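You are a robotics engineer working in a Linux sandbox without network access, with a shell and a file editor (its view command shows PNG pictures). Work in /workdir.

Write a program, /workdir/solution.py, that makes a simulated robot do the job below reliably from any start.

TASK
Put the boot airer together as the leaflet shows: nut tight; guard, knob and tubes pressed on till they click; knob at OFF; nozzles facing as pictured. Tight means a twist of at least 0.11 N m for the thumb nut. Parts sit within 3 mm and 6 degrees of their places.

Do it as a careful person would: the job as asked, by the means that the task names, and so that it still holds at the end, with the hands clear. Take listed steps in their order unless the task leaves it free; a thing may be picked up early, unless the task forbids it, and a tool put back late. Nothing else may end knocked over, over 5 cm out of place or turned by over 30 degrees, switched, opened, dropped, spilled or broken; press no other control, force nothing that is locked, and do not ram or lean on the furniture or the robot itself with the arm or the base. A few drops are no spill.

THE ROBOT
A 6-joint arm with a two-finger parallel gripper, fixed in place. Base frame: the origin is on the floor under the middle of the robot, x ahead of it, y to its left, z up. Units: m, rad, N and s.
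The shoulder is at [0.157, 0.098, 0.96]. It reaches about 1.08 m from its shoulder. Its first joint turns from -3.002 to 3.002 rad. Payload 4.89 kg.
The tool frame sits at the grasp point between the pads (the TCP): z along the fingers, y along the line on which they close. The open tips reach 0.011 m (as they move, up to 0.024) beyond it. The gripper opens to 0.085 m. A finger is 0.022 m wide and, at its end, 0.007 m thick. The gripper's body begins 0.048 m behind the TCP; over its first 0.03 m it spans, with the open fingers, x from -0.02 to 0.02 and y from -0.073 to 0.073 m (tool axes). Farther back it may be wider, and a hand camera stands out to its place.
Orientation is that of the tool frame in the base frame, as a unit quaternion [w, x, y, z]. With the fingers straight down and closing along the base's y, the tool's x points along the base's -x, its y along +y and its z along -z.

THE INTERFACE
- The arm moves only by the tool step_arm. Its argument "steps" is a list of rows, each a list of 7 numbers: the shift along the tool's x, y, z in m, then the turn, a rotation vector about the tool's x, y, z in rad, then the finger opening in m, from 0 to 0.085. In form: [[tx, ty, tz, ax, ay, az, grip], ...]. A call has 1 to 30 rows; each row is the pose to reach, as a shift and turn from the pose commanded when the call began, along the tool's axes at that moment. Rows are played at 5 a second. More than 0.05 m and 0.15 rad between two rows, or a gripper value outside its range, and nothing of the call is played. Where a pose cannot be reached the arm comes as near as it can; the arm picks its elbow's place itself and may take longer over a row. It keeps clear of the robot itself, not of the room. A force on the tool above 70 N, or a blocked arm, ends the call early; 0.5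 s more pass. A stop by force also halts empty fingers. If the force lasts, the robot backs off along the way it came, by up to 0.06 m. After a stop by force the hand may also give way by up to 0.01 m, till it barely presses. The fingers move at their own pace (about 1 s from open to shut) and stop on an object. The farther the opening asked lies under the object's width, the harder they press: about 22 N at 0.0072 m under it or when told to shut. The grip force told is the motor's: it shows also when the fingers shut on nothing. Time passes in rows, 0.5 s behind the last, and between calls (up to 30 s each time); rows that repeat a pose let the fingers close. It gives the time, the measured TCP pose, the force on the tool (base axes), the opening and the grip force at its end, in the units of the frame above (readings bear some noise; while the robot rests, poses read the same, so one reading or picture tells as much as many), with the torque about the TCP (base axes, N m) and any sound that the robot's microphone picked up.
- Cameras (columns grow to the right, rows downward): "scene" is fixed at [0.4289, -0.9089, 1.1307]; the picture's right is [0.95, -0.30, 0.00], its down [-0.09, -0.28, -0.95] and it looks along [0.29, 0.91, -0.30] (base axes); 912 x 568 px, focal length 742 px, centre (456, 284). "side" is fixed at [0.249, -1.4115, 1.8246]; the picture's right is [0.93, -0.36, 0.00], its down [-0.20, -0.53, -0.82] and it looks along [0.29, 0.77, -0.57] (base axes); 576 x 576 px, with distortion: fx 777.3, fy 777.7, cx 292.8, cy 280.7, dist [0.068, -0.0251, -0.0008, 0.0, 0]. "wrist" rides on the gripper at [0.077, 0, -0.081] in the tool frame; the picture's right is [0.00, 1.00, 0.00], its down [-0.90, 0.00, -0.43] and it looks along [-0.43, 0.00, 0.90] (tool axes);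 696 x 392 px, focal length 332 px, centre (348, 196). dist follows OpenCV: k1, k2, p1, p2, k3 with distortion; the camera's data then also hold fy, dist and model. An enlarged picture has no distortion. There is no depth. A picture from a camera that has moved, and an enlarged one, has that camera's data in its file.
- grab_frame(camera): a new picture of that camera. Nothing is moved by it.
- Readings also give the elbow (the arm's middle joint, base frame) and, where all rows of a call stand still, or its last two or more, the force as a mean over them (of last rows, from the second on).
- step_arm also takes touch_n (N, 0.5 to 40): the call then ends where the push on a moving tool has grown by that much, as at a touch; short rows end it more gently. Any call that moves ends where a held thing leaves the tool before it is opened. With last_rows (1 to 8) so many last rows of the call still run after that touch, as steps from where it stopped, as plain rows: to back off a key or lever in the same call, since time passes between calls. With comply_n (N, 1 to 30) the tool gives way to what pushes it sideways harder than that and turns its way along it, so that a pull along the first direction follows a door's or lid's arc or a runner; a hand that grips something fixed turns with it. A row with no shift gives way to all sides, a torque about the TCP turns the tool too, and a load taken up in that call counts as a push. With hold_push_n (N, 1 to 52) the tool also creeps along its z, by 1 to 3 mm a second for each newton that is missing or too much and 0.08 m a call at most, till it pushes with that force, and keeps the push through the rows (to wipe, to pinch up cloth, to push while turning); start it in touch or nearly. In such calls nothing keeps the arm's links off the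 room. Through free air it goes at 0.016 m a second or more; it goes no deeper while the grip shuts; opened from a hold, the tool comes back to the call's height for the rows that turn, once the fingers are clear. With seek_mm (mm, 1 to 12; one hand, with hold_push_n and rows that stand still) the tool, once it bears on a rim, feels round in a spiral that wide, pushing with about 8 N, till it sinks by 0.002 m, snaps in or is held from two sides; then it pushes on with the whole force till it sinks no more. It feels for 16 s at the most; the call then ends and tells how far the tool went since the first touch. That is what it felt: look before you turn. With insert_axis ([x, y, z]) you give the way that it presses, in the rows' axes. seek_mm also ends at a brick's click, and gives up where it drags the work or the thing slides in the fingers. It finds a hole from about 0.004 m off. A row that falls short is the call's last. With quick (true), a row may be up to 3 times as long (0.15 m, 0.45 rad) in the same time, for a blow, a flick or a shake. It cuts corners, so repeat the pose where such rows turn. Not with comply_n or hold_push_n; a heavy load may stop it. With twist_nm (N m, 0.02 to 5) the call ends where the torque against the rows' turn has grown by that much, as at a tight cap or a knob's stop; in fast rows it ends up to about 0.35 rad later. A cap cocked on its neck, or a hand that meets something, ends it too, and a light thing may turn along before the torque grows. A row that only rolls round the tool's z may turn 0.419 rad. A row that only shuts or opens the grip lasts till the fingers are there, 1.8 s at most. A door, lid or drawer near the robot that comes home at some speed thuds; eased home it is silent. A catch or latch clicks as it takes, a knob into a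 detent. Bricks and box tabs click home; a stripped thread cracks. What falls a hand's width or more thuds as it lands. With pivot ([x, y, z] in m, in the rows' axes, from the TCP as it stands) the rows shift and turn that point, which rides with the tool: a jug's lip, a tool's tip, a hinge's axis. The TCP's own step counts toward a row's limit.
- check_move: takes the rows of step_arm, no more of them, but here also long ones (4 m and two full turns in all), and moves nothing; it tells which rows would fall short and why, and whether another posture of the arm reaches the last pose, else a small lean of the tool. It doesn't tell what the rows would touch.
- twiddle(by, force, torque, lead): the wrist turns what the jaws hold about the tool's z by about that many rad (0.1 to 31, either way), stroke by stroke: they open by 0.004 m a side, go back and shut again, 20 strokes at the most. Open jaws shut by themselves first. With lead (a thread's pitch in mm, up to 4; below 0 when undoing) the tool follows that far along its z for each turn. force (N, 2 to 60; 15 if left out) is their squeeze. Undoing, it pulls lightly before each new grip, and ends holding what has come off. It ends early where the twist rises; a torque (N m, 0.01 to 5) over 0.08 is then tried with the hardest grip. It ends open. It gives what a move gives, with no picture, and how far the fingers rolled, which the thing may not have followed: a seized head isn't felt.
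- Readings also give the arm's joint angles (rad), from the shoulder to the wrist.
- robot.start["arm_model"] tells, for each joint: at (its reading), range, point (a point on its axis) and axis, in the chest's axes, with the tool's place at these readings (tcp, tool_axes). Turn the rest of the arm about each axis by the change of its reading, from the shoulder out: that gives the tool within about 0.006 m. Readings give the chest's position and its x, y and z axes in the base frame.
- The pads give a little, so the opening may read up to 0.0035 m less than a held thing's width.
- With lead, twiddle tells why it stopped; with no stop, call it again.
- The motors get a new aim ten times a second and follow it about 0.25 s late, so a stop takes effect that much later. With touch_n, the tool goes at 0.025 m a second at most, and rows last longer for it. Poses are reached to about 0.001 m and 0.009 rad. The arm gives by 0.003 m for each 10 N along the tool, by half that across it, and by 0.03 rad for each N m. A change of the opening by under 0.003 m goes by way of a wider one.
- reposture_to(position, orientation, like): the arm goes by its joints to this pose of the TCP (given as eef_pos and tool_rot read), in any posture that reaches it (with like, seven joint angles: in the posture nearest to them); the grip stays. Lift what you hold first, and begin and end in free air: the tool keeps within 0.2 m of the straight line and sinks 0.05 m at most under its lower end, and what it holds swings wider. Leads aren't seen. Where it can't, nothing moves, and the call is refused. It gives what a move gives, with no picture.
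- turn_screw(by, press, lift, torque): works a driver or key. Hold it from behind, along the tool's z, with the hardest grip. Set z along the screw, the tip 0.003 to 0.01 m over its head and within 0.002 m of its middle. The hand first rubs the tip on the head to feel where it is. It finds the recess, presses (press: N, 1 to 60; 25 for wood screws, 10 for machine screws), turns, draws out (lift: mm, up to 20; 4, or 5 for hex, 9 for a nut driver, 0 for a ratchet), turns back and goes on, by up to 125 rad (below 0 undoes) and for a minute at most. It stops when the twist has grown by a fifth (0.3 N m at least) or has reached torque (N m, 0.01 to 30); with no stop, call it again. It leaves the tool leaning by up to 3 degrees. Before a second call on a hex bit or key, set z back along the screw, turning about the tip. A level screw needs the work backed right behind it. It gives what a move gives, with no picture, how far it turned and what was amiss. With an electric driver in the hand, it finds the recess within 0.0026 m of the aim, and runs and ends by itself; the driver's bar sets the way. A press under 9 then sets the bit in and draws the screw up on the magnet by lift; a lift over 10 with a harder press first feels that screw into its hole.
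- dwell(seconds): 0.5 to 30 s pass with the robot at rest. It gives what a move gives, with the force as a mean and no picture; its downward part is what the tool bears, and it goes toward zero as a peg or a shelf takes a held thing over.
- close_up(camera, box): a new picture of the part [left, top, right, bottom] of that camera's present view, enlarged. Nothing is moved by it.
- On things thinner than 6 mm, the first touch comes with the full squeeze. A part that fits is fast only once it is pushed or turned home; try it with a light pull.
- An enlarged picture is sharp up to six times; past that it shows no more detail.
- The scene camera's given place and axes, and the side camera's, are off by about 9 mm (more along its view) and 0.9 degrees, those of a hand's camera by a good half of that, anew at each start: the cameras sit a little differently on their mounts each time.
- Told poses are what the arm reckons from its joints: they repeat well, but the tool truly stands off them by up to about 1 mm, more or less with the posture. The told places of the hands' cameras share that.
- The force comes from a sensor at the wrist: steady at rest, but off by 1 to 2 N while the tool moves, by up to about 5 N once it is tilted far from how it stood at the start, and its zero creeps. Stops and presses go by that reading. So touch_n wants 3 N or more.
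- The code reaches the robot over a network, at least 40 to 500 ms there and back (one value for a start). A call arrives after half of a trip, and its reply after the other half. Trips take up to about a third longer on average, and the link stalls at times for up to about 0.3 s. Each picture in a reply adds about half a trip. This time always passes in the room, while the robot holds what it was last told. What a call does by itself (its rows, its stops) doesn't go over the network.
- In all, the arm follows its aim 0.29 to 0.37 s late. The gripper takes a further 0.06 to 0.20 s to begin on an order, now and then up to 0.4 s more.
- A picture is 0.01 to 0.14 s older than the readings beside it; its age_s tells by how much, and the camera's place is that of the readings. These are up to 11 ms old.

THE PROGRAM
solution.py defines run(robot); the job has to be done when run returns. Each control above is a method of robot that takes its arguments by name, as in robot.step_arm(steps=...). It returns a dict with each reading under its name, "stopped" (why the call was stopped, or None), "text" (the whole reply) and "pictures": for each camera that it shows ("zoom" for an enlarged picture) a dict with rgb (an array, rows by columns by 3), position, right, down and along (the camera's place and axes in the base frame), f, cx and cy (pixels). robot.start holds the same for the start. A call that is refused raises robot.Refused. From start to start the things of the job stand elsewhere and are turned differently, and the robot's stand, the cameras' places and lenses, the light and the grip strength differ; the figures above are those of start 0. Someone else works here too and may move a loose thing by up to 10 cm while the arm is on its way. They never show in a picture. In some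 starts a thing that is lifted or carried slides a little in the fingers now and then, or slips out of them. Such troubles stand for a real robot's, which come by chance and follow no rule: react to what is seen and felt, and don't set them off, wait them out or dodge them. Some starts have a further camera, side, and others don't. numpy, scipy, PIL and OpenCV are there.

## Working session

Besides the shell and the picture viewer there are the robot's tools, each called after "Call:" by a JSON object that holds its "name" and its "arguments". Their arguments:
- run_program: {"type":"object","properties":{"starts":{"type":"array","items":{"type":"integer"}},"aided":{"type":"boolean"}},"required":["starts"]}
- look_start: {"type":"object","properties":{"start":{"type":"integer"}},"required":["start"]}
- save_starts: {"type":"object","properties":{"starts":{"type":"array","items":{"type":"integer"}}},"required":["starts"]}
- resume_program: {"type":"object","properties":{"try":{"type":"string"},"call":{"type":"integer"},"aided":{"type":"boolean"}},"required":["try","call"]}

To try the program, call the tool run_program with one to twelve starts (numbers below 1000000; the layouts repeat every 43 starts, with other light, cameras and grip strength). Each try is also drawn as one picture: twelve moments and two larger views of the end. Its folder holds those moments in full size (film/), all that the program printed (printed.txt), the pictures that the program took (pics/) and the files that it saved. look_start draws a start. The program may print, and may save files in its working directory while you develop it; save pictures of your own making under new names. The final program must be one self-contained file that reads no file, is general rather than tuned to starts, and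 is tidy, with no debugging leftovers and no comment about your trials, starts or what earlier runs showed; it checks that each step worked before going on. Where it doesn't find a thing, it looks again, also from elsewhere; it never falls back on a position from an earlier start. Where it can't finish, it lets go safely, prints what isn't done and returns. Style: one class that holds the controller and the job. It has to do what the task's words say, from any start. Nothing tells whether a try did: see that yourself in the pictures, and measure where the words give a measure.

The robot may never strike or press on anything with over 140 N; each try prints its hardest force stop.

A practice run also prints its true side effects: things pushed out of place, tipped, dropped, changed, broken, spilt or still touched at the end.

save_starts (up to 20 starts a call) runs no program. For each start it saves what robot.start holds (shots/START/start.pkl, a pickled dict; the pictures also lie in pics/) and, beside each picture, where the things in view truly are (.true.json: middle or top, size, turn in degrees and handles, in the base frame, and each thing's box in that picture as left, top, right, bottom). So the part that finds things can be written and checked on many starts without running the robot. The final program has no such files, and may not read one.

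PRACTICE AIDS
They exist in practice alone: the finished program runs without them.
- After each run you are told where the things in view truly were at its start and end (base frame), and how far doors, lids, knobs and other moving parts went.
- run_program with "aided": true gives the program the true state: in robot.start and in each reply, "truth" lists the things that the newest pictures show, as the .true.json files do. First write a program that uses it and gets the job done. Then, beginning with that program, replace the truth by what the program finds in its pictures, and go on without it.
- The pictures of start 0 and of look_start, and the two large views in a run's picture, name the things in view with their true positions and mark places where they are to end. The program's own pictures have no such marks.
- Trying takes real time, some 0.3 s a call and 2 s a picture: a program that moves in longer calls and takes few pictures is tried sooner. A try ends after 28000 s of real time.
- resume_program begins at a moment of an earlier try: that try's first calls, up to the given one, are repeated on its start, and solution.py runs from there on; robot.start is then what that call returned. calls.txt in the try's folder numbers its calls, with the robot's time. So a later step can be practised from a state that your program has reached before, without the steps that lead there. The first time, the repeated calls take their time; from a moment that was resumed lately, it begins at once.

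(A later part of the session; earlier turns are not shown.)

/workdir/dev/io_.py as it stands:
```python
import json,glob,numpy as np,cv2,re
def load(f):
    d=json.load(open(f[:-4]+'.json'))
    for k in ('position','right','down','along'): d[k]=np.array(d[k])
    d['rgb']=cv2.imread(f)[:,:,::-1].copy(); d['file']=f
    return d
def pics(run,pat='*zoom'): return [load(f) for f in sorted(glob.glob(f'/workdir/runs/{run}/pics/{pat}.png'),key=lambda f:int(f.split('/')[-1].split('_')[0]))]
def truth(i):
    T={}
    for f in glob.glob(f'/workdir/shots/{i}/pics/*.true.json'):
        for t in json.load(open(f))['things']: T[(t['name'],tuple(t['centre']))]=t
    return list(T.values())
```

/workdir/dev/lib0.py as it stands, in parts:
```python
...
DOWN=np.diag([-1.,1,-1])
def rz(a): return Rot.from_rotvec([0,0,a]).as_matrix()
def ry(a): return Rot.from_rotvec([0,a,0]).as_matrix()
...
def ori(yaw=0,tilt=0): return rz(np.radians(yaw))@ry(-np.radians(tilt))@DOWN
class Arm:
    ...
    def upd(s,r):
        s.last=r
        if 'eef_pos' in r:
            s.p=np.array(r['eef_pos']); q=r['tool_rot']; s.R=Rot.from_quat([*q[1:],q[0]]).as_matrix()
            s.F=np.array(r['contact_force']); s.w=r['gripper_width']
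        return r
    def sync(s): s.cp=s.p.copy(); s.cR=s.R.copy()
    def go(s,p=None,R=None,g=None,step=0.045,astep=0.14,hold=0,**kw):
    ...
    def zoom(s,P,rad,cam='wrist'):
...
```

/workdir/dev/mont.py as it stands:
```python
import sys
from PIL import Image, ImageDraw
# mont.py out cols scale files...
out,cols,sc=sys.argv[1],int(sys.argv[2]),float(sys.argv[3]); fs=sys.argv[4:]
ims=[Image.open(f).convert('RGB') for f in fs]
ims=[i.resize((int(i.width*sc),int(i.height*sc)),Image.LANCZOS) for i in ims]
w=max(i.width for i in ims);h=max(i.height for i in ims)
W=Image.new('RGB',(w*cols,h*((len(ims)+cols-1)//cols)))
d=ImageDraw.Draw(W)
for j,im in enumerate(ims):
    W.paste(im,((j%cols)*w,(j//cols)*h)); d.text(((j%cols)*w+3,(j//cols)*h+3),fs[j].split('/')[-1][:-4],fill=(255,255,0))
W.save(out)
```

Call:
{"name": "run_program", "arguments": {"starts": [5,18], "aided": true}}

```text
start 5: the program ran to its end; ended at 74 s after 49 calls; force stops 0; side effects: none; picture: runs/007_start5/film.png
truly, at the start (base frame, m): heater base middle [0.625, -0.015, 0.793], turned -90.0 degrees; fan wheel middle [0.628, 0.309, 0.759], turned 84.0 degrees; air filter middle [0.417, -0.08, 0.758], turned 163.0 degrees; seal ring middle [0.413, 0.295, 0.761], turned -90.0 degrees; boot nozzle middle [0.55, 0.191, 0.779], turned 111.0 degrees; drip collar middle [0.378, 0.406, 0.758], turned -12.0 degrees; seal ring middle [0.413, -0.325, 0.761], turned -90.0 degrees; boot nozzle middle [0.72, -0.239, 0.779], turned -8.0 degrees; drip collar middle [0.546, -0.438, 0.758], turned -13.0 degrees; seal ring middle [0.413, 0.22, 0.761], turned -90.0 degrees; mitten nozzle middle [0.719, 0.215, 0.789], turned -91.0 degrees; seal ring middle [0.413, -0.25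, 0.761], turned -90.0 degrees; mitten nozzle middle [0.496, -0.254, 0.789], turned -113.0 degrees; thumb nut middle [0.49, 0.246, 0.755], turned 163.0 degrees; fan guard middle [0.48, 0.044, 0.775], turned -172.0 degrees; timer knob middle [0.375, -0.192, 0.759], turned 9.0 degrees
truly, at the end (base frame, m): heater base middle [0.625, -0.015, 0.793], turned -90.0 degrees; fan wheel middle [0.628, 0.309, 0.759], turned 84.0 degrees; air filter middle [0.417, -0.08, 0.758], turned 163.0 degrees; seal ring middle [0.413, 0.295, 0.761], turned -90.0 degrees; boot nozzle middle [0.55, 0.191, 0.779], turned 111.0 degrees; drip collar middle [0.378, 0.406, 0.758], turned -12.0 degrees; seal ring middle [0.413, -0.325, 0.761], turned -90.0 degrees; boot nozzle middle [0.72, -0.239, 0.779], turned -8.0 degrees; drip collar middle [0.546, -0.438, 0.758], turned -13.0 degrees; seal ring middle [0.413, 0.22, 0.761], turned -90.0 degrees; mitten nozzle middle [0.719, 0.215, 0.789], turned -91.0 degrees; seal ring middle [0.413, -0.25, 0.761], turned -90.0 degrees; mitten nozzle middle [0.496, -0.254, 0.789], turned -113.0 degrees; thumb nut middle [0.49, 0.246, 0.755], turned 163.0 degrees; fan guard middle [0.48, 0.044, 0.775], turned -172.0 degrees; timer knob middle [0.375, -0.192, 0.759], turned 9.0 degrees

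start 18: the program ran to its end; ended at 73 s after 49 calls; force stops 0; side effects: none; picture: runs/007_start18/film.png
truly, at the start (base frame, m): heater base middle [0.725, 0.135, 0.793], turned -90.0 degrees; fan wheel middle [0.503, 0.272, 0.759], turned -148.0 degrees; air filter middle [0.511, 0.088, 0.758], turned 47.0 degrees; seal ring middle [0.513, 0.445, 0.761], turned -90.0 degrees; boot nozzle middle [0.63, 0.475, 0.779], turned 12.0 degrees; drip collar middle [0.522, 0.522, 0.758], turned 119.0 degrees; seal ring middle [0.513, -0.175, 0.761], turned -90.0 degrees; boot nozzle middle [0.622, -0.375, 0.757], turned -97.0 degrees; drip collar middle [0.473, -0.011, 0.758], turned 8.0 degrees; seal ring middle [0.513, 0.37, 0.761], turned -90.0 degrees; mitten nozzle middle [0.554, 0.678, 0.755], turned 40.0 degrees; seal ring middle [0.513, -0.1, 0.761], turned -90.0 degrees; mitten nozzle middle [0.57, -0.239, 0.789], turned -38.0 degrees; thumb nut middle [0.731, 0.329, 0.755], turned -62.0 degrees; fan guard middle [0.548, 0.19, 0.775], turned -90.0 degrees; timer knob middle [0.557, -0.043, 0.759], turned -43.0 degrees
truly, at the end (base frame, m): heater base middle [0.725, 0.135, 0.793], turned -90.0 degrees; fan wheel middle [0.503, 0.272, 0.759], turned -148.0 degrees; air filter middle [0.511, 0.088, 0.758], turned 47.0 degrees; seal ring middle [0.513, 0.445, 0.761], turned -90.0 degrees; boot nozzle middle [0.63, 0.475, 0.779], turned 12.0 degrees; drip collar middle [0.522, 0.522, 0.758], turned 119.0 degrees; seal ring middle [0.513, -0.175, 0.761], turned -90.0 degrees; boot nozzle middle [0.622, -0.375, 0.757], turned -97.0 degrees; drip collar middle [0.473, -0.011, 0.758], turned 8.0 degrees; seal ring middle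 [0.513, 0.37, 0.761], turned -90.0 degrees; mitten nozzle middle [0.554, 0.678, 0.755], turned 40.0 degrees; seal ring middle [0.513, -0.1, 0.761], turned -90.0 degrees; mitten nozzle middle [0.57, -0.239, 0.789], turned -38.0 degrees; thumb nut middle [0.731, 0.329, 0.755], turned -62.0 degrees; fan guard middle [0.548, 0.19, 0.775], turned -90.0 degrees; timer knob middle [0.557, -0.043, 0.759], turned -43.0 degrees
```

```bash
cd /workdir; ls runs/007_start5; cat > /tmp/c2.py <<'E'
import sys; sys.path.insert(0,'/workdir/dev')
from io_ import *; from lib0 import *
from scipy.optimize import least_squares
from scipy.ndimage import map_coordinates
def axes(d):
    A=np.array([d['right'],d['down'],d['along']]).T; u,_,v=np.linalg.svd(A); return u@v
def joints(q):
    q1,q2,_,q3,q4,q5,q6=q; Z=rz(q1); o=np.array([0.06,0,0.96]); t=Z[:,1]
    e=o+Z@ry(q2)@[0,0,0.425]; w=e+Z@ry(q2+q3)@[0,0,0.392]+0.127*t; a=Z@ry(q2+q3-q4)@[1,0,0]
    return np.array([o,o,e,w,w]),np.array([[0,0,1],t,t,-t,-a])
def proj(d,X,h):
    A=d['A']; pos=d['position']+A@h[:3]; A=A@Rot.from_rotvec(h[3:6]).as_matrix()
    P,Ax=d['J']; dq=h[9:14]
    pos=pos+dq@np.cross(Ax,pos-P); A=Rot.from_rotvec(dq@Ax).as_matrix()@A
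    c=(X-pos)@A; return c[:,:2]/c[:,2:]*d['f']*(1+h[6])+[d['cx']-0.5+h[7],d['cy']-0.5+h[8]]
G=np.array([[-0.02,0.128,0.078,0.009],[-0.02,-0.128,0.078,0.009],[0.05,0.062,0.078,0.009],[0.05,-0.062,0.078,0.009],[-0.04,0.04,0.057,0.027]])
th=np.linspace(0,2*np.pi,40,endpoint=False); C=np.c_[np.cos(th),np.sin(th),0*th]
def W(b,X): return X@Rot.from_rotvec(b[3:]).as_matrix().T+b[:3]
for s in (5,18):
    t=[t for t in truth(s) if t['name']=='heater base'][0]
    b0=np.array([*t['centre'][:2],0.75,0,0,np.radians(t['yaw']+90)])
    obs=[];Q=np.load(glob.glob(f'/workdir/runs/007_start{s}/**/Q.npy',recursive=True)[0])
    for vi,d in enumerate(pics(f'007_start{s}')):
        d['A']=axes(d); d['J']=joints(Q[vi])
        g=d['rgb'].astype(np.float32).mean(2)
        uv=proj(d,W(b0,G[:,:3]),np.zeros(14))
        n,lab,st,cen=cv2.connectedComponentsWithStats((g<0.65*np.percentile(g,90)).astype(np.uint8))
        K=[];U=[]
        for k in range(4):
            ok=[j for j in range(1,n) if (60<st[j,4]<1300) and st[j,4]>0.55*st[j,2]*st[j,3] and np.linalg.norm(cen[j]-uv[k])<25]
            if ok:
                c=cen[max(ok,key=lambda j:st[j,4])]
                for it in range(3):
                    e=proj(d,W(b0,G[k,:3]+C*G[k,3]),np.zeros(14))-uv[k]+c; t=np.roll(e,-1,0)-np.roll(e,1,0); nn=np.c_[t[:,1],-t[:,0]]; nn/=np.linalg.norm(nn,axis=1)[:,None]; nn*=np.sign(((e-e.mean(0))*nn).sum(1))[:,None]
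                    o=np.arange(-2,2.01,0.25); q=e[:,None]+nn[:,None]*o[None,:,None]
                    I=map_coordinates(g,[q[...,1],q[...,0]],order=1)
                    D=np.maximum(np.diff(I,axis=1),0)**2; m=(D*(o[1:]-0.125)).sum(1)/(D.sum(1)+1e-9)
                    x,r,_,_=np.linalg.lstsq(np.c_[nn,np.ones(40)],m); c=c+x[:2]
                if r[0]/40<0.05: K.append(k);U.append(c)
        if K: obs.append((d,K,np.array(U)))
    for name,sf,sq in [('plain',1e-6,1e-6),('f',0.01,1e-6),('joints',1e-6,0.002),('both',0.01,0.002)]:
        def res(x,per=False):
            b,h=x[:6],x[6:]
            r=[(proj(d,W(b,G[K,:3]),h)-U) for d,K,U in obs]
            if per: return r
            return np.r_[np.concatenate(r).ravel()/0.15,h[6]/sf,h[7:9]/sf/200,h[9:]/sq,b[3:5]/(0.01 if sq<1e-5 else 0.0002)]
        x=least_squares(res,np.r_[b0,np.zeros(14)],x_scale='jac').x; r=res(x,True)
        print(s,name,'rms',np.concatenate(r).std().round(3),'within',np.concatenate([a-a.mean(0) for a in r]).std().round(3),x[:6]-b0,x[6:])
E
time python /tmp/c2.py
```

```text
Q.npy
calls.txt
film
film.png
pics
printed.txt
solution.py
5 plain rms 0.203 within 0.064 [-0.0007  0.0015 -0.0017  0.0006  0.0007  0.0023] [ 0.0049 -0.0001 -0.0082 -0.0071 -0.0038 -0.0001  0.     -0.     -0.      0.     -0.     -0.      0.      0.    ]
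5 f rms 0.199 within 0.061 [-0.0007  0.0015 -0.0017  0.0006  0.0007  0.0022] [ 0.0049 -0.0002 -0.0082 -0.005  -0.004  -0.0001  0.0005 -0.0999 -0.8108  0.     -0.     -0.      0.      0.    ]
5 joints rms 0.163 within 0.068 [-0.0008  0.0008 -0.0022 -0.0001  0.0001  0.0019] [ 0.0046 -0.0002 -0.0083 -0.0076 -0.003   0.0004  0.     -0.     -0.      0.      0.0013 -0.0006 -0.0002  0.0016]
5 both rms 0.158 within 0.067 [-0.0008  0.0008 -0.0021 -0.0001  0.0001  0.001 ] [ 0.0046 -0.0003 -0.0083 -0.0063 -0.0042  0.0011  0.0005 -0.4678 -0.4917  0.      0.0012 -0.0006 -0.0003  0.0017]
18 plain rms 0.22 within 0.066 [-0.0007  0.0013  0.0003  0.0004 -0.002   0.0002] [-0.0009 -0.0034 -0.0078 -0.0031 -0.0003  0.0007 -0.      0.     -0.      0.      0.      0.     -0.      0.    ]
18 f rms 0.219 within 0.065 [-0.0007  0.0013  0.0003  0.0005 -0.0023  0.0005] [-0.0009 -0.0034 -0.0076 -0.0027  0.0004  0.0006 -0.0003  0.3063 -0.1907  0.      0.      0.      0.      0.    ]
18 joints rms 0.191 within 0.059 [-0.001   0.0007 -0.0007 -0.0001 -0.      0.0001] [-0.0011 -0.0033 -0.0077 -0.0027  0.0005  0.0011 -0.     -0.      0.      0.0001  0.0007  0.0012  0.0013  0.0014]
18 both rms 0.191 within 0.061 [-0.001   0.0007 -0.0007 -0.0001 -0.      0.    ] [-0.0012 -0.0033 -0.0076 -0.0031  0.0003  0.0011 -0.0004 -0.089   0.1766  0.0001  0.0008  0.0012  0.0014  0.0015]
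real	0m3.612s
user	0m3.526s
sys	0m0.170s
```

```bash
cd /workdir
python - <<'E'
import sys; sys.path.insert(0,'/workdir/dev')
from io_ import *
d=load('/workdir/shots/5/pics/000_wrist.png'); cv2.imwrite('/tmp/a.png',cv2.resize(d['rgb'][:,:,::-1],None,fx=1.5,fy=1.5))
E
```

```text
(no output)
```

View /tmp/a.png

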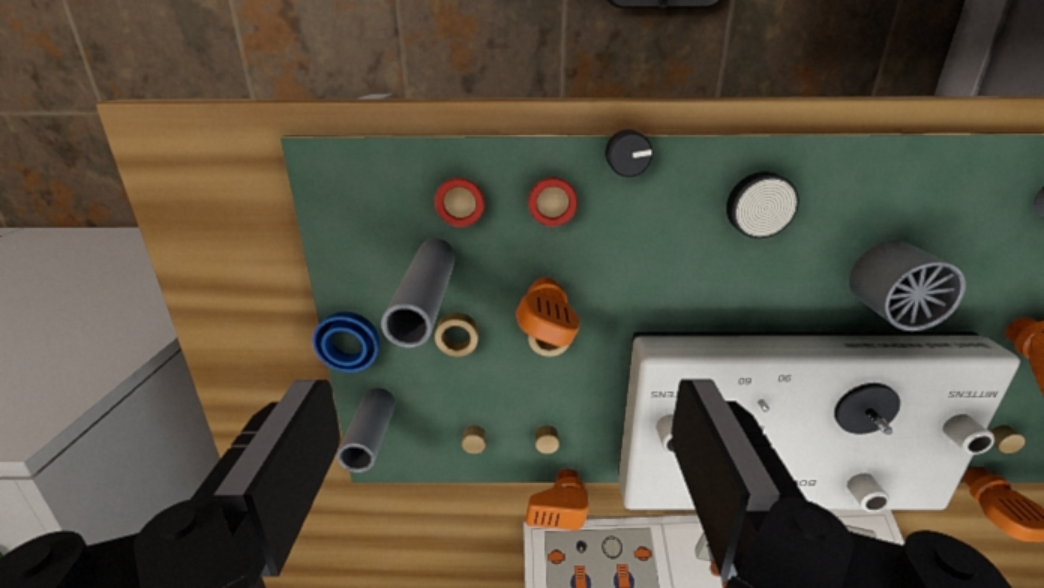

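```bash
cd /workdir; python - <<'E'
import sys; sys.path.insert(0,'/workdir/dev')
from io_ import *; from lib0 import *
d=load('/workdir/shots/5/pics/000_wrist.png'); h=np.array([.0049,-.0001,-.0082,-.0071,-.0038,-.0001])
A=np.array([d['right'],d['down'],d['along']]).T; pos=d['position']+A@h[:3]; A=A@Rot.from_rotvec(h[3:6]).as_matrix()
def back(u,v,z):
    r=A@[((u+.5)/1.5-d['cx'])/d['f'],((v+.5)/1.5-d['cy'])/d['f'],1]; return pos+r*(z-pos[2])/r[2]
print(back(407,325,0.7483+0.125),back(434,255,.7483)); print([back(357,458,0.7483+z) for z in (.08,.085,.09)],back(378,401,.7483))
B=np.array([0.6243,-0.0135,0.7483])
for n,u,v,z in [('mat',282,137,0),('mat',351,483,0),('matb',620,483,0),('table',97,104,-0.01),('ring',455,337,0.016),('ring',549,337,0.016),('peg',473,443,.016),('peg',547,443,.016),('seal',459,204,.014),('leaf',525,521,-0.01)]: print(n,back(u,v,.7483+z)-B)
E
cat > dev/e1.py <<'E'
def tip(w): return 0.011+np.sqrt(.0567**2-(w/2-.0054)**2)-.0429
def run(robot):
    a=Arm(robot); a.cams=robot.start['pictures']
    off=np.array([-.0007,.0015,-.0017])
    TT=robot.start['truth']
    T={t['name']:np.array(t['centre'])+off for t in TT}
    B=T['heater base'].copy(); B[2]=0.7483
    def say(tag):
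        r=a.last; x=[l for l in r['text'].split('\n') if l.split(':')[0] not in ('clock','eef_pos','tool_rot','contact_force','ft_torque','gripper_width','grip_force','joint angles','elbow','chest position','chest axes',"joints allow a turn about the tool's z of")]
        print(tag,r['clock'],np.round((a.p-B)*1000,1),a.F,r['ft_torque'][2],a.w,r['grip_force'],x)
    def pick(xy,w,z,yaw=0,sq=0.008):
        a.go([*a.cp[:2],1.0]); a.go([*xy[:2],1.0],ori(yaw),g=min(0.085,w+0.014))
        a.go([*xy[:2],B[2]+z+tip(w)],hold=1); say('at'); a.go(g=w-sq,hold=3); say('grip'); 
        a.go([*xy[:2],1.03]); a.zoom(a.p+[0,0,-0.02],0.035)
    def over(x,y,z,yaw=0):
        a.go([B[0]+x,B[1]+y,1.03],ori(yaw)); p=B+[x,y,z]; a.go(p,hold=1); a.go(2*p-a.p); say('over'); 
    def down(d,n): a.go(a.cp-[0,0,d],touch_n=n,step=0.002); say(f'down{n}')
    def rel(w): a.go(g=w+0.008,hold=2); a.go([*a.cp[:2],1.0])
    pick(T['fan wheel'],0.048,0.002,yaw=-6); over(-.04,.04,0.09+0.002+tip(.048)); down(0.04,5); rel(.048)
    pick(T['thumb nut'],0.0245,0.002); over(-.04,.04,0.09+0.002+tip(.0245)); down(0.015,4)
    a.upd(robot.twiddle(by=31,force=15,torque=0.16,lead=1.25)); say('tw'); a.sync(); a.zoom(B+[-.04,.04,.08],0.03)
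    a.upd(robot.twiddle(by=20,force=15,torque=0.16,lead=1.25)); say('tw'); a.sync(); a.zoom(B+[-.04,.04,.08],0.03); rel(.03)
    pick(T['fan guard'],0.06,0.025); over(-.04,.04,0.065+0.025+tip(.06)); down(0.02,5); down(0.01,10); down(0.01,15); rel(.06)
    pick(T['timer knob'],0.034,0.002,yaw=99); over(-.045,-.052,0.07+0.002+tip(.034)); down(0.02,5); down(0.01,10); down(0.01,15); rel(.034)
    pick(T['air filter'],0.052,0.007); over(-.04,.04,0.11+0.007+tip(.052)); down(0.02,4); rel(.052)
    pick(T['seal ring'],0.039,0.008,yaw=90,sq=0.003); over(.05,-.062,0.083+tip(.039)); down(0.035,4); rel(.039)
    pick([0.4548,-0.3474],0.032,0.095); over(.05,-.062,0.083+0.095+tip(.032)); down(0.035,5); down(0.01,10); down(0.01,15); rel(.032)
    pick(T['drip collar'],0.059,0.002,yaw=90); over(.05,-.062,0.19+0.002+tip(.059)); down(0.06,5); rel(.059)
    a.zoom(B+[0,0,0.1],0.12,'scene')
E
cat dev/lib0.py dev/e1.py > solution.py
```

```text
[ 0.4623 -0.3471  0.8733] [ 0.4631 -0.3499  0.7483]
[array([ 0.6191, -0.4157,  0.8283]), array([ 0.6143, -0.4135,  0.8333]), array([ 0.6094, -0.4113,  0.8383])] [ 0.6207 -0.4188  0.7483]
mat [-0.2604 -0.4478  0.    ]
mat [ 0.109  -0.4496  0.    ]
matb [ 0.1087 -0.152   0.    ]
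table [-0.284  -0.5921 -0.01  ]
ring [-0.088  -0.3205  0.016 ]
ring [-0.0879 -0.2355  0.016 ]
peg [ 0.0367 -0.3098  0.016 ]
peg [ 0.0367 -0.2348  0.016 ]
seal [-0.2104 -0.3102  0.014 ]
leaf [ 0.1808 -0.2569 -0.01  ]
```

```bash
cd /workdir
sed -i 's/0.4548,-0.3474/0.4623,-0.3471/' dev/e1.py; cat dev/lib0.py dev/e1.py > solution.py
```

```text
(no output)
```

Call:
{"name": "run_program", "arguments": {"starts": [5], "aided": true}}

```text
start 5: the program ran to its end; ended at 333 s after 108 calls; force stops 0; side effects: none; picture: runs/008_start5/film.png
truly, at the start (base frame, m): heater base middle [0.625, -0.015, 0.793], turned -90.0 degrees; fan wheel middle [0.628, 0.309, 0.759], turned 84.0 degrees; air filter middle [0.417, -0.08, 0.758], turned 163.0 degrees; seal ring middle [0.413, 0.295, 0.761], turned -90.0 degrees; boot nozzle middle [0.55, 0.191, 0.779], turned 111.0 degrees; drip collar middle [0.378, 0.406, 0.758], turned -12.0 degrees; seal ring middle [0.413, -0.325, 0.761], turned -90.0 degrees; boot nozzle middle [0.72, -0.239, 0.779], turned -8.0 degrees; drip collar middle [0.546, -0.438, 0.758], turned -13.0 degrees; seal ring middle [0.413, 0.22, 0.761], turned -90.0 degrees; mitten nozzle middle [0.719, 0.215, 0.789], turned -91.0 degrees; seal ring middle [0.413, -0.25, 0.761], turned -90.0 degrees; mitten nozzle middle [0.496, -0.254, 0.789], turned -113.0 degrees; thumb nut middle [0.49, 0.246, 0.755], turned 163.0 degrees; fan guard middle [0.48, 0.044, 0.775], turned -172.0 degrees; timer knob middle [0.375, -0.192, 0.759], turned 9.0 degrees
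truly, at the end (base frame, m): heater base middle [0.625, -0.014, 0.793], turned -90.0 degrees; fan wheel middle [0.585, 0.026, 0.819], turned 87.0 degrees; air filter middle [0.585, 0.025, 0.855], turned 163.0 degrees; seal ring middle [0.413, 0.295, 0.761], turned -90.0 degrees; boot nozzle middle [0.55, 0.191, 0.779], turned 111.0 degrees; drip collar middle [0.378, 0.406, 0.758], turned -12.0 degrees; seal ring middle [0.413, -0.325, 0.761], turned -90.0 degrees; boot nozzle middle [0.72, -0.239, 0.779], turned -8.0 degrees; drip collar middle [0.546, -0.438, 0.758], turned -13.0 degrees; seal ring middle [0.413, 0.22, 0.761], turned -90.0 degrees; mitten nozzle middle [0.719, 0.215, 0.789], turned -91.0 degrees; seal ring middle [0.407, -0.246, 0.76], turned -91.0 degrees; mitten nozzle middle [0.496, -0.254, 0.789], turned -113.0 degrees; thumb nut middle [0.585, 0.026, 0.834], turned -3.0 degrees; fan guard middle [0.585, 0.026, 0.829], turned -172.0 degrees; timer knob middle [0.579, -0.066, 0.813], turned -100.0 degrees
.4 125.7] [-0.3 -0.5  0.7] -0.02 0.0521 24.9 ["stopped in row 10: the force on the tool changed by as much as was asked; the commanded pose now lies on the row's line, as far along as the tool got"]
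at 257.3 [-211.8 -235.4   31.7] [-0.1  0.   1. ] -0.02 0.0527 0.0 []
grip 259.4 [-211.7 -234.9   30.8] [0.3 0.2 0.9] -0.02 0.0363 0.6 ['mean force: [0.16, -0.11, 1.21]']
over 268.4 [ 49.9 -62.4 106.2] [0.1 0.1 0.5] 0.0 0.0359 0.0 []
STOP stopped in row 17: the force on the tool changed by as much as was asked; the commanded pose now lies on the row's line, as far along as the tool got
down4 272.5 [ 50.1 -62.3  77.8] [ 0.  -0.5  1.1] -0.02 0.0359 0.0 ["stopped in row 17: the force on the tool changed by as much as was asked; the commanded pose now lies on the row's line, as far along as the tool got"]
at 281.4 [-162.5 -332.7  119.1] [-0.6 -0.3  0.2] -0.01 0.0468 0.1 []
grip 283.7 [-162.4 -332.8  119.4] [-0.4 -0.6  0.6] -0.01 0.0323 31.6 ['mean force: [-0.26, -0.52, 0.66]']
over 292.6 [ 49.8 -61.9 201.5] [-0.2 -0.1  0.4] -0.01 0.0323 32.4 []
STOP stopped in row 14: the force on the tool changed by as much as was asked; the commanded pose now lies on the row's line, as far along as the tool got
down5 296.2 [ 49.3 -62.  179.2] [-2.5 -0.9 -1.2] 0.01 0.0323 31.9 ['heard: snap', "stopped in row 14: the force on the tool changed by as much as was asked; the commanded pose now lies on the row's line, as far along as the tool got"]
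STOP stopped in row 5: the force on the tool changed by as much as was asked; the commanded pose now lies on the row's line, as far along as the tool got
down10 297.9 [ 49.2 -62.  179.2] [-0.1 -0.9  1.7] -0.01 0.0323 31.5 ["stopped in row 5: the force on the tool changed by as much as was asked; the commanded pose now lies on the row's line, as far along as the tool got"]
STOP stopped in row 6: the force on the tool changed by as much as was asked; the commanded pose now lies on the row's line, as far along as the tool got
down15 299.8 [ 49.2 -62.1 179.1] [ 0.1 -0.6  1.4] -0.01 0.0323 31.4 ["stopped in row 6: the force on the tool changed by as much as was asked; the commanded pose now lies on the row's line, as far along as the tool got"]
at 310.3 [ -73.8 -427.7   42.9] [-6.1 -0.4 44. ] 0.04 0.0773 14.9 []
grip 312.6 [ -72.7 -431.    48.9] [-3.5 -7.1 54.2] -0.38 0.0548 13.0 ['mean force: [-3.45, -5.32, 51.53]']
over 321.0 [ 50.8 -62.1 211.4] [-0.3 -0.1  0.6] -0.02 0.0517 0.2 []
down5 329.0 [ 50.4 -62.3 151.2] [0.1 0.  0.5] 0.01 0.0517 0.0 []
```

```bash
cd /workdir; cat runs/008_start5/printed.txt | cut -c1-420
```

```text
at 9.2 [  3.3 324.3  23.6] [ 0.2 -0.3  0.8] 0.0 0.0624 0.1 []
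grip 11.5 [  3.2 324.3  23.6] [-0.2 -0.2  0.4] 0.0 0.0477 24.3 ['mean force: [-0.08, -0.17, 0.65]']
over 19.4 [-39.2  39.7 113.6] [-0.1 -0.1  0.5] -0.01 0.0477 24.2 []
STOP stopped in row 17: the force on the tool changed by as much as was asked; the commanded pose now lies on the row's line, as far along as the tool got
down5 23.6 [-39.2  39.7  85.9] [-0.8  0.2  0.8] -0.01 0.0477 23.9 ["stopped in row 17: the force on the tool changed by as much as was asked; the commanded pose now lies on the row's line, as far along as the tool got"]
at 32.7 [-134.7  261.    25.5] [-0.1  0.   0.6] 0.01 0.0384 0.1 []
grip 35.0 [-134.8  261.    25.9] [-0.1  0.   1.3] 0.01 0.0231 24.3 ['mean force: [-0.19, 0.03, 1.26]']
over 42.7 [-39.6  40.6 116.4] [-0.1  0.   0.3] -0.01 0.0231 24.3 []
STOP stopped in row 5: the force on the tool changed by as much as was asked; the commanded pose now lies on the row's line, as far along as the tool got
down4 44.4 [-40.   39.8 111.7] [ 0.  -0.4  0.5] 0.0 0.0231 23.7 ["stopped in row 5: the force on the tool changed by as much as was asked; the commanded pose now lies on the row's line, as far along as the tool got"]
tw 108.9 [-39.1  39.8 107.8] [ 0.1 -0.2  0.4] -0.03 0.0353 0.0 ['mean force: [-0.15, -0.26, 0.4]', 'fingers rolled: 18.5', 'strokes: 7']
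tw 171.6 [-39.1  39.7 106.1] [-0.6 -0.1  0.5] 0.0 0.0353 0.1 ['mean force: [-0.62, -0.18, 0.49]', 'fingers rolled: 15.708', 'strokes: 6']
at 183.2 [-145.6   58.7   44.5] [0.3 0.2 1. ] -0.01 0.0739 0.1 []
grip 185.6 [-145.7   58.7   44.8] [-0.1  0.2  1.2] -0.02 0.0592 23.7 ['mean force: [-0.11, 0.08, 1.14]']
over 192.5 [-40.2  40.2 109.5] [-0.6 -0.7  0.4] -0.02 0.0592 23.8 []
STOP stopped in row 8: the force on the tool changed by as much as was asked; the commanded pose now lies on the row's line, as far along as the tool got
down5 195.0 [-40.5  39.8  98.5] [-2.3 -0.6 -0.3] -0.04 0.0592 24.2 ['heard: snap', "stopped in row 8: the force on the tool changed by as much as was asked; the commanded pose now lies on the row's line, as far along as the tool got"]
STOP stopped in row 4: the force on the tool changed by as much as was asked; the commanded pose now lies on the row's line, as far along as the tool got
down10 196.5 [-40.5  39.8  98.5] [-0.9  0.1  0.4] -0.02 0.0592 24.4 ["stopped in row 4: the force on the tool changed by as much as was asked; the commanded pose now lies on the row's line, as far along as the tool got"]
STOP stopped in row 5: the force on the tool changed by as much as was asked; the commanded pose now lies on the row's line, as far along as the tool got
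down15 198.4 [-40.5  39.8  98.3] [-1.1  0.   0.9] -0.1 0.0592 24.1 ["stopped in row 5: the force on the tool changed by as much as was asked; the commanded pose now lies on the row's line, as far along as the tool got"]
at 208.7 [-247.9 -178.6   25.6] [-0.1 -0.3  0.5] 0.0 0.0483 0.0 []
grip 210.9 [-248.  -178.5   25.7] [-0.1  0.   0.8] -0.02 0.034 31.6 ['mean force: [-0.14, -0.25, 0.68]']
over 220.8 [-44.9 -51.9  95.5] [-0.7  0.   0.5] -0.02 0.0332 23.5 []
STOP stopped in row 7: the force on the tool changed by as much as was asked; the commanded pose now lies on the row's line, as far along as the tool got
down5 222.9 [-45.3 -52.   88.4] [-1.1 -0.2  1.1] -0.01 0.0332 23.5 ["stopped in row 7: the force on the tool changed by as much as was asked; the commanded pose now lies on the row's line, as far along as the tool got"]
STOP stopped in row 5: the force on the tool changed by as much as was asked; the commanded pose now lies on the row's line, as far along as the tool got
down10 224.6 [-45.7 -51.9  87.7] [-0.3 -0.1  0.3] 0.0 0.0332 23.9 ["stopped in row 5: the force on the tool changed by as much as was asked; the commanded pose now lies on the row's line, as far along as the tool got"]
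down15 226.7 [-45.9 -52.1  79.5] [-6.3  1.   7.8] 0.01 0.0332 24.3 ['heard: snap']
at 235.6 [-207.7  -63.7   29. ] [0.1 0.1 0.3] 0.0 0.0664 0.0 []
grip 237.6 [-207.7  -63.7   29.2] [0.1 0.3 1. ] -0.01 0.0521 24.4 ['mean force: [0.11, 0.36, 1.01]']
over 245.0 [-40.   39.1 138.2] [-0.4 -0.2  0.4] -0.01 0.0521 24.5 []
STOP stopped in row 10: the force on the tool changed by as much as was asked; the commanded pose now lies on the row's line, as far along as the tool got
down4 247.7 [-39.6  39.4 125.7] [-0.3 -0.5  0.7] -0.02 0.0521 24.9 ["stopped in row 10: the force on the tool changed by as much as was asked; the commanded pose now lies on the row's line, as far along as the tool got"]
at 257.3 [-211.8 -235.4   31.7] [-0.1  0.   1. ] -0.02 0.0527 0.0 []
grip 259.4 [-211.7 -234.9   30.8] [0.3 0.2 0.9] -0.02 0.0363 0.6 ['mean force: [0.16, -0.11, 1.21]']
over 268.4 [ 49.9 -62.4 106.2] [0.1 0.1 0.5] 0.0 0.0359 0.0 []
STOP stopped in row 17: the force on the tool changed by as much as was asked; the commanded pose now lies on the row's line, as far along as the tool got
down4 272.5 [ 50.1 -62.3  77.8] [ 0.  -0.5  1.1] -0.02 0.0359 0.0 ["stopped in row 17: the force on the tool changed by as much as was asked; the commanded pose now lies on the row's line, as far along as the tool got"]
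at 281.4 [-162.5 -332.7  119.1] [-0.6 -0.3  0.2] -0.01 0.0468 0.1 []
grip 283.7 [-162.4 -332.8  119.4] [-0.4 -0.6  0.6] -0.01 0.0323 31.6 ['mean force: [-0.26, -0.52, 0.66]']
over 292.6 [ 49.8 -61.9 201.5] [-0.2 -0.1  0.4] -0.01 0.0323 32.4 []
STOP stopped in row 14: the force on the tool changed by as much as was asked; the commanded pose now lies on the row's line, as far along as the tool got
down5 296.2 [ 49.3 -62.  179.2] [-2.5 -0.9 -1.2] 0.01 0.0323 31.9 ['heard: snap', "stopped in row 14: the force on the tool changed by as much as was asked; the commanded pose now lies on the row's line, as far along as the tool got"]
STOP stopped in row 5: the force on the tool changed by as much as was asked; the commanded pose now lies on the row's line, as far along as the tool got
down10 297.9 [ 49.2 -62.  179.2] [-0.1 -0.9  1.7] -0.01 0.0323 31.5 ["stopped in row 5: the force on the tool changed by as much as was asked; the commanded pose now lies on the row's line, as far along as the tool got"]
STOP stopped in row 6: the force on the tool changed by as much as was asked; the commanded pose now lies on the row's line, as far along as the tool got
down15 299.8 [ 49.2 -62.1 179.1] [ 0.1 -0.6  1.4] -0.01 0.0323 31.4 ["stopped in row 6: the force on the tool changed by as much as was asked; the commanded pose now lies on the row's line, as far along as the tool got"]
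at 310.3 [ -73.8 -427.7   42.9] [-6.1 -0.4 44. ] 0.04 0.0773 14.9 []
grip 312.6 [ -72.7 -431.    48.9] [-3.5 -7.1 54.2] -0.38 0.0548 13.0 ['mean force: [-3.45, -5.32, 51.53]']
over 321.0 [ 50.8 -62.1 211.4] [-0.3 -0.1  0.6] -0.02 0.0517 0.2 []
down5 329.0 [ 50.4 -62.3 151.2] [0.1 0.  0.5] 0.01 0.0517 0.0 []
```

```bash
cd /workdir
F=(runs/008_start5/pics/*zoom.png); python dev/mont.py /tmp/a.png 3 0.8 ${F[@]:0:9}
```

```text
(no output)
```

View /tmp/a.png

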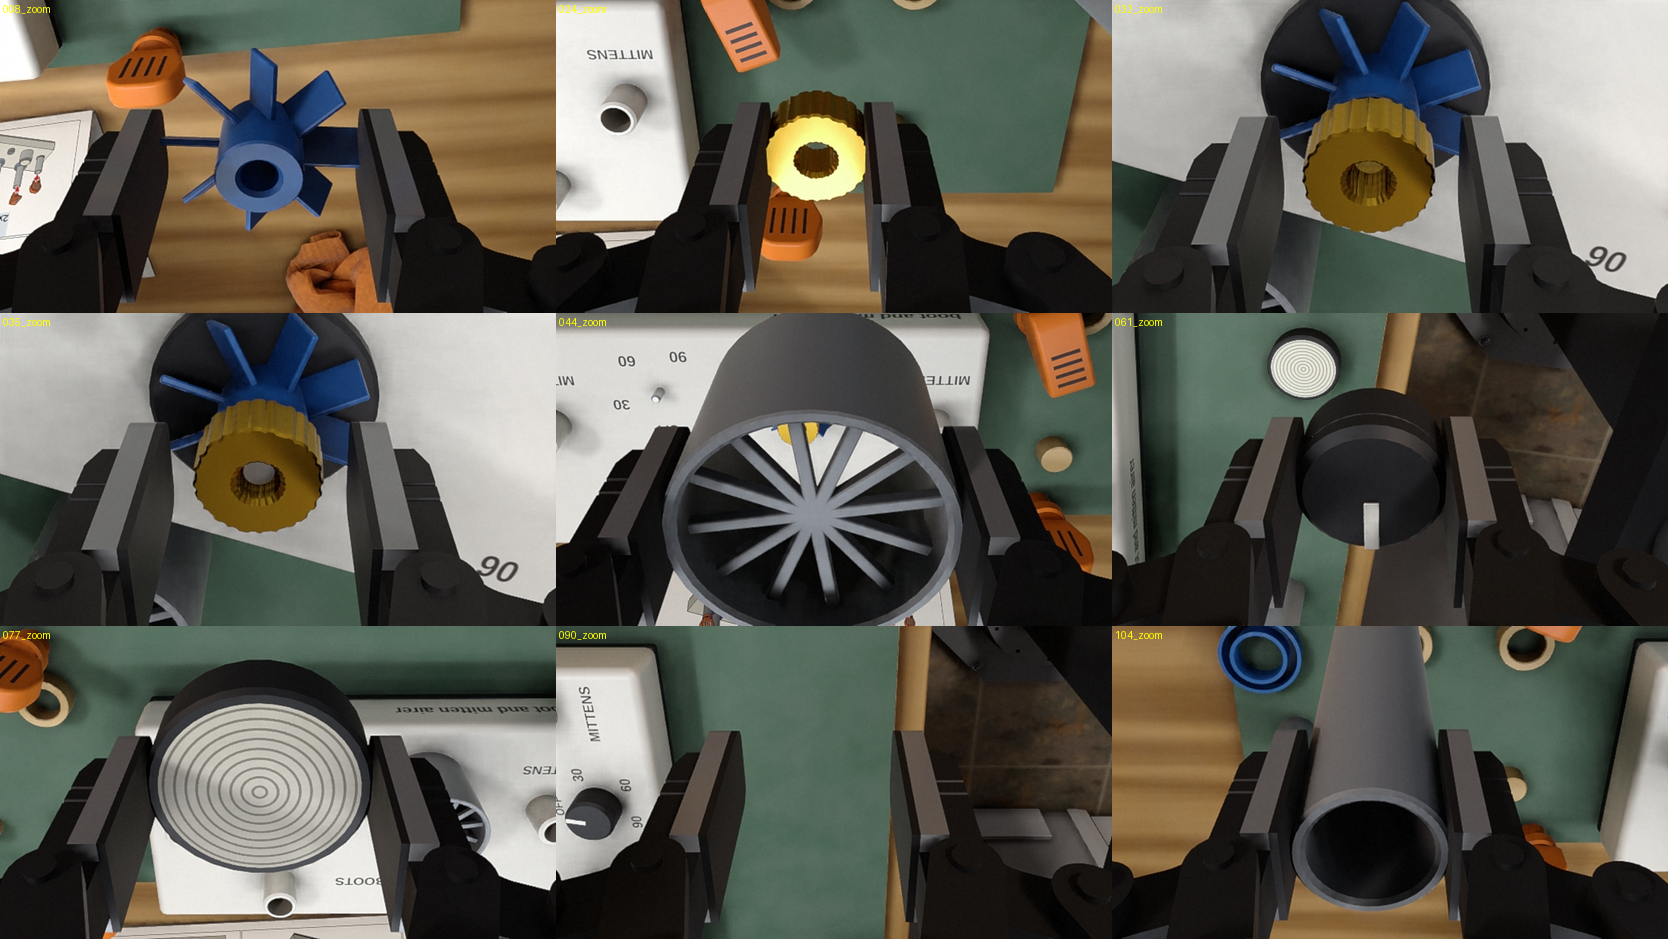

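```bash
cd /workdir
python - <<'E'
s=open('dev/e1.py').read()
s=s[:s.index("    pick(T['fan wheel']")]
s+='''    xy=T['seal ring']; a.go([*xy[:2],0.9],ori(90),g=0.05); a.go([*xy[:2],B[2]+0.0075+tip(.039)],hold=1)
    for g in (0.0365,0.033,0.0295):
        a.go(g=g,hold=3); say('g'); a.zoom(a.p+[0,0,-0.02],0.025)
    a.go([*xy[:2],0.9]); say('up'); a.zoom(a.p+[0,0,-0.02],0.025)
    def over(x,y,z,yaw=0):
        a.go([B[0]+x,B[1]+y,a.cp[2]],ori(yaw)); p=B+[x,y,z]; a.go(p,hold=1); a.go(2*p-a.p); say('over'); 
    over(.05,-.062,0.083+tip(.039)); down(0.035,4); a.zoom(a.p+[0,0,-0.02],0.025); rel(.039)
    pick([0.4623,-0.3471],0.032,0.095); over(.05,-.062,0.083+0.095+tip(.032)); down(0.035,5); down(0.01,10); a.go(a.cp+[0,0,0.005],touch_n=4,step=0.001); say('pull'); rel(.032)
    pick(T['drip collar'],0.059,0.002,yaw=0); over(.05,-.062,0.19+0.002+tip(.059)); down(0.06,5); a.zoom(a.p+[0,0,-0.02],0.035); a.go(g=0.067,hold=3); say('rel'); rel(.059)
    pick(T['mitten nozzle'],0.018,0.05,yaw=67); over(.05,-.062,0.19+0.05+tip(.018),90); down(0.03,5); down(0.01,10); a.go(g=0.04,hold=2); a.go(a.cp+[0,0,0.06])
    a.zoom(B+[0,0,0.1],0.15,'scene')
'''
open('dev/e1.py','w').write(s)
E
cat dev/lib0.py dev/e1.py > solution.py
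```

```text
(no output)
```

Call:
{"name": "run_program", "arguments": {"starts": [5], "aided": true}}

```text
start 5: the program ran to its end; ended at 104 s after 60 calls; force stops 0; side effects: none; picture: runs/009_start5/film.png
truly, at the start (base frame, m): heater base middle [0.625, -0.015, 0.793], turned -90.0 degrees; fan wheel middle [0.628, 0.309, 0.759], turned 84.0 degrees; air filter middle [0.417, -0.08, 0.758], turned 163.0 degrees; seal ring middle [0.413, 0.295, 0.761], turned -90.0 degrees; boot nozzle middle [0.55, 0.191, 0.779], turned 111.0 degrees; drip collar middle [0.378, 0.406, 0.758], turned -12.0 degrees; seal ring middle [0.413, -0.325, 0.761], turned -90.0 degrees; boot nozzle middle [0.72, -0.239, 0.779], turned -8.0 degrees; drip collar middle [0.546, -0.438, 0.758], turned -13.0 degrees; seal ring middle [0.413, 0.22, 0.761], turned -90.0 degrees; mitten nozzle middle [0.719, 0.215, 0.789], turned -91.0 degrees; seal ring middle [0.413, -0.25, 0.761], turned -90.0 degrees; mitten nozzle middle [0.496, -0.254, 0.789], turned -113.0 degrees; thumb nut middle [0.49, 0.246, 0.755], turned 163.0 degrees; fan guard middle [0.48, 0.044, 0.775], turned -172.0 degrees; timer knob middle [0.375, -0.192, 0.759], turned 9.0 degrees
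truly, at the end (base frame, m): heater base middle [0.625, -0.015, 0.793], turned -90.0 degrees; fan wheel middle [0.628, 0.309, 0.759], turned 84.0 degrees; air filter middle [0.417, -0.08, 0.758], turned 163.0 degrees; seal ring middle [0.413, 0.295, 0.761], turned -90.0 degrees; boot nozzle middle [0.55, 0.191, 0.779], turned 111.0 degrees; drip collar middle [0.378, 0.406, 0.758], turned -12.0 degrees; seal ring middle [0.413, -0.325, 0.761], turned -90.0 degrees; boot nozzle middle [0.72, -0.239, 0.779], turned -8.0 degrees; drip collar middle [0.686, -0.081, 0.832], turned -40.0 degrees; seal ring middle [0.413, 0.22, 0.761], turned -90.0 degrees; mitten nozzle middle [0.719, 0.215, 0.789], turned -91.0 degrees; seal ring middle [0.67, -0.076, 0.824], turned -179.0 degrees; mitten nozzle middle [0.614, -0.06, 0.821], turned -107.0 degrees; thumb nut middle [0.49, 0.246, 0.755], turned 163.0 degrees; fan guard middle [0.48, 0.044, 0.775], turned -172.0 degrees; timer knob middle [0.375, -0.192, 0.759], turned 9.0 degrees
.7 -234.8   30.8] [ 2.  -0.2  1.5] -0.02 0.0313 2.2 ['mean force: [1.11, 0.0, 1.31]']
g 11.7 [-211.1 -234.9   31.7] [0.1 1.3 4.7] -0.01 0.0292 6.6 ['mean force: [0.63, 0.08, 1.55]']
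up 13.6 [-212.1 -234.6  151.5] [-0.1  0.3 -0.4] -0.01 0.03 1.7 []
over 19.8 [ 49.9 -61.6 105.8] [0.  0.1 1.1] -0.01 0.03 1.8 []
STOP stopped in row 9: the force on the tool changed by as much as was asked; the commanded pose now lies on the row's line, as far along as the tool got
down4 22.4 [ 50.  -62.6  93.8] [-0.4  0.3 -0.1] -0.01 0.03 1.9 ["stopped in row 9: the force on the tool changed by as much as was asked; the commanded pose now lies on the row's line, as far along as the tool got"]
at 31.8 [-161.8 -333.   118.4] [0.4 0.5 0.7] -0.01 0.0468 0.1 []
grip 33.8 [-161.8 -333.1  118.6] [0.4 0.2 1.1] 0.0 0.0323 30.3 ['mean force: [0.47, 0.27, 0.99]']
over 41.0 [ 50.4 -62.3 202.5] [-0.1  1.2  3. ] 0.0 0.0319 30.3 []
STOP stopped in row 3: the force on the tool changed by as much as was asked; the commanded pose now lies on the row's line, as far along as the tool got
down5 42.4 [ 50.5 -62.3 202.3] [-0.1 -0.5  1.2] -0.02 0.0319 30.3 ["stopped in row 3: the force on the tool changed by as much as was asked; the commanded pose now lies on the row's line, as far along as the tool got"]
STOP stopped in row 5: the force on the tool changed by as much as was asked; the commanded pose now lies on the row's line, as far along as the tool got
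down10 44.2 [ 50.9 -62.4 202.2] [ 0.4 -0.4  1.4] -0.01 0.0319 30.1 ["stopped in row 5: the force on the tool changed by as much as was asked; the commanded pose now lies on the row's line, as far along as the tool got"]
pull 46.3 [ 50.9 -62.4 206.4] [-0.1  0.1  0.4] -0.01 0.0319 30.0 []
at 55.1 [ -80.2 -423.2   21.4] [-0.3 -0.5  0.8] 0.0 0.0733 0.1 []
grip 57.5 [ -80.2 -423.2   21.7] [ 0.  -0.3  1.2] -0.01 0.0567 18.8 ['mean force: [-0.08, -0.28, 1.18]']
over 65.4 [ 49.5 -62.  211.4] [ 0.1 -0.1  0.6] -0.02 0.0567 19.3 []
down5 73.4 [ 49.8 -62.1 151. ] [-0.1 -0.4  0.2] 0.02 0.0567 19.2 []
rel 75.9 [ 49.8 -62.1 151.1] [ 0.2 -0.3  0.3] 0.01 0.0668 0.0 ['mean force: [0.07, -0.37, 0.15]']
at 84.6 [-130.1 -239.2   74.4] [-0.1 -0.3  0.2] -0.01 0.0319 0.2 []
grip 86.9 [-130.1 -239.2   74.6] [-0.3 -0.4  0.4] 0.0 0.0181 29.2 ['mean force: [-0.31, -0.47, 0.55]']
over 93.8 [ 50.1 -62.1 264.5] [-0.3  0.7  0.2] 0.0 0.0181 28.9 []
down5 98.0 [ 49.3 -61.6 234.7] [0.  0.2 1. ] -0.01 0.0181 28.3 []
down10 100.1 [ 49.6 -61.6 224.9] [0.  0.1 0.1] -0.01 0.0181 29.0 []
```

```bash
cd /workdir; grep -v STOP runs/009_start5/printed.txt | cut -c1-130; F=(runs/009_start5/pics/*zoom.png); python dev/mont.py /tmp/a.png 4 0.55 ${F[@]}
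```

```text
g 7.2 [-212.  -234.8   30.3] [-0.2  0.   0.9] -0.01 0.0363 0.0 ['mean force: [-0.31, 0.3, 0.7]']
g 9.3 [-211.7 -234.8   30.8] [ 2.  -0.2  1.5] -0.02 0.0313 2.2 ['mean force: [1.11, 0.0, 1.31]']
g 11.7 [-211.1 -234.9   31.7] [0.1 1.3 4.7] -0.01 0.0292 6.6 ['mean force: [0.63, 0.08, 1.55]']
up 13.6 [-212.1 -234.6  151.5] [-0.1  0.3 -0.4] -0.01 0.03 1.7 []
over 19.8 [ 49.9 -61.6 105.8] [0.  0.1 1.1] -0.01 0.03 1.8 []
down4 22.4 [ 50.  -62.6  93.8] [-0.4  0.3 -0.1] -0.01 0.03 1.9 ["stopped in row 9: the force on the tool changed by as much as was
at 31.8 [-161.8 -333.   118.4] [0.4 0.5 0.7] -0.01 0.0468 0.1 []
grip 33.8 [-161.8 -333.1  118.6] [0.4 0.2 1.1] 0.0 0.0323 30.3 ['mean force: [0.47, 0.27, 0.99]']
over 41.0 [ 50.4 -62.3 202.5] [-0.1  1.2  3. ] 0.0 0.0319 30.3 []
down5 42.4 [ 50.5 -62.3 202.3] [-0.1 -0.5  1.2] -0.02 0.0319 30.3 ["stopped in row 3: the force on the tool changed by as much as 
down10 44.2 [ 50.9 -62.4 202.2] [ 0.4 -0.4  1.4] -0.01 0.0319 30.1 ["stopped in row 5: the force on the tool changed by as much as
pull 46.3 [ 50.9 -62.4 206.4] [-0.1  0.1  0.4] -0.01 0.0319 30.0 []
at 55.1 [ -80.2 -423.2   21.4] [-0.3 -0.5  0.8] 0.0 0.0733 0.1 []
grip 57.5 [ -80.2 -423.2   21.7] [ 0.  -0.3  1.2] -0.01 0.0567 18.8 ['mean force: [-0.08, -0.28, 1.18]']
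over 65.4 [ 49.5 -62.  211.4] [ 0.1 -0.1  0.6] -0.02 0.0567 19.3 []
down5 73.4 [ 49.8 -62.1 151. ] [-0.1 -0.4  0.2] 0.02 0.0567 19.2 []
rel 75.9 [ 49.8 -62.1 151.1] [ 0.2 -0.3  0.3] 0.01 0.0668 0.0 ['mean force: [0.07, -0.37, 0.15]']
at 84.6 [-130.1 -239.2   74.4] [-0.1 -0.3  0.2] -0.01 0.0319 0.2 []
grip 86.9 [-130.1 -239.2   74.6] [-0.3 -0.4  0.4] 0.0 0.0181 29.2 ['mean force: [-0.31, -0.47, 0.55]']
over 93.8 [ 50.1 -62.1 264.5] [-0.3  0.7  0.2] 0.0 0.0181 28.9 []
down5 98.0 [ 49.3 -61.6 234.7] [0.  0.2 1. ] -0.01 0.0181 28.3 []
down10 100.1 [ 49.6 -61.6 224.9] [0.  0.1 0.1] -0.01 0.0181 29.0 []
```

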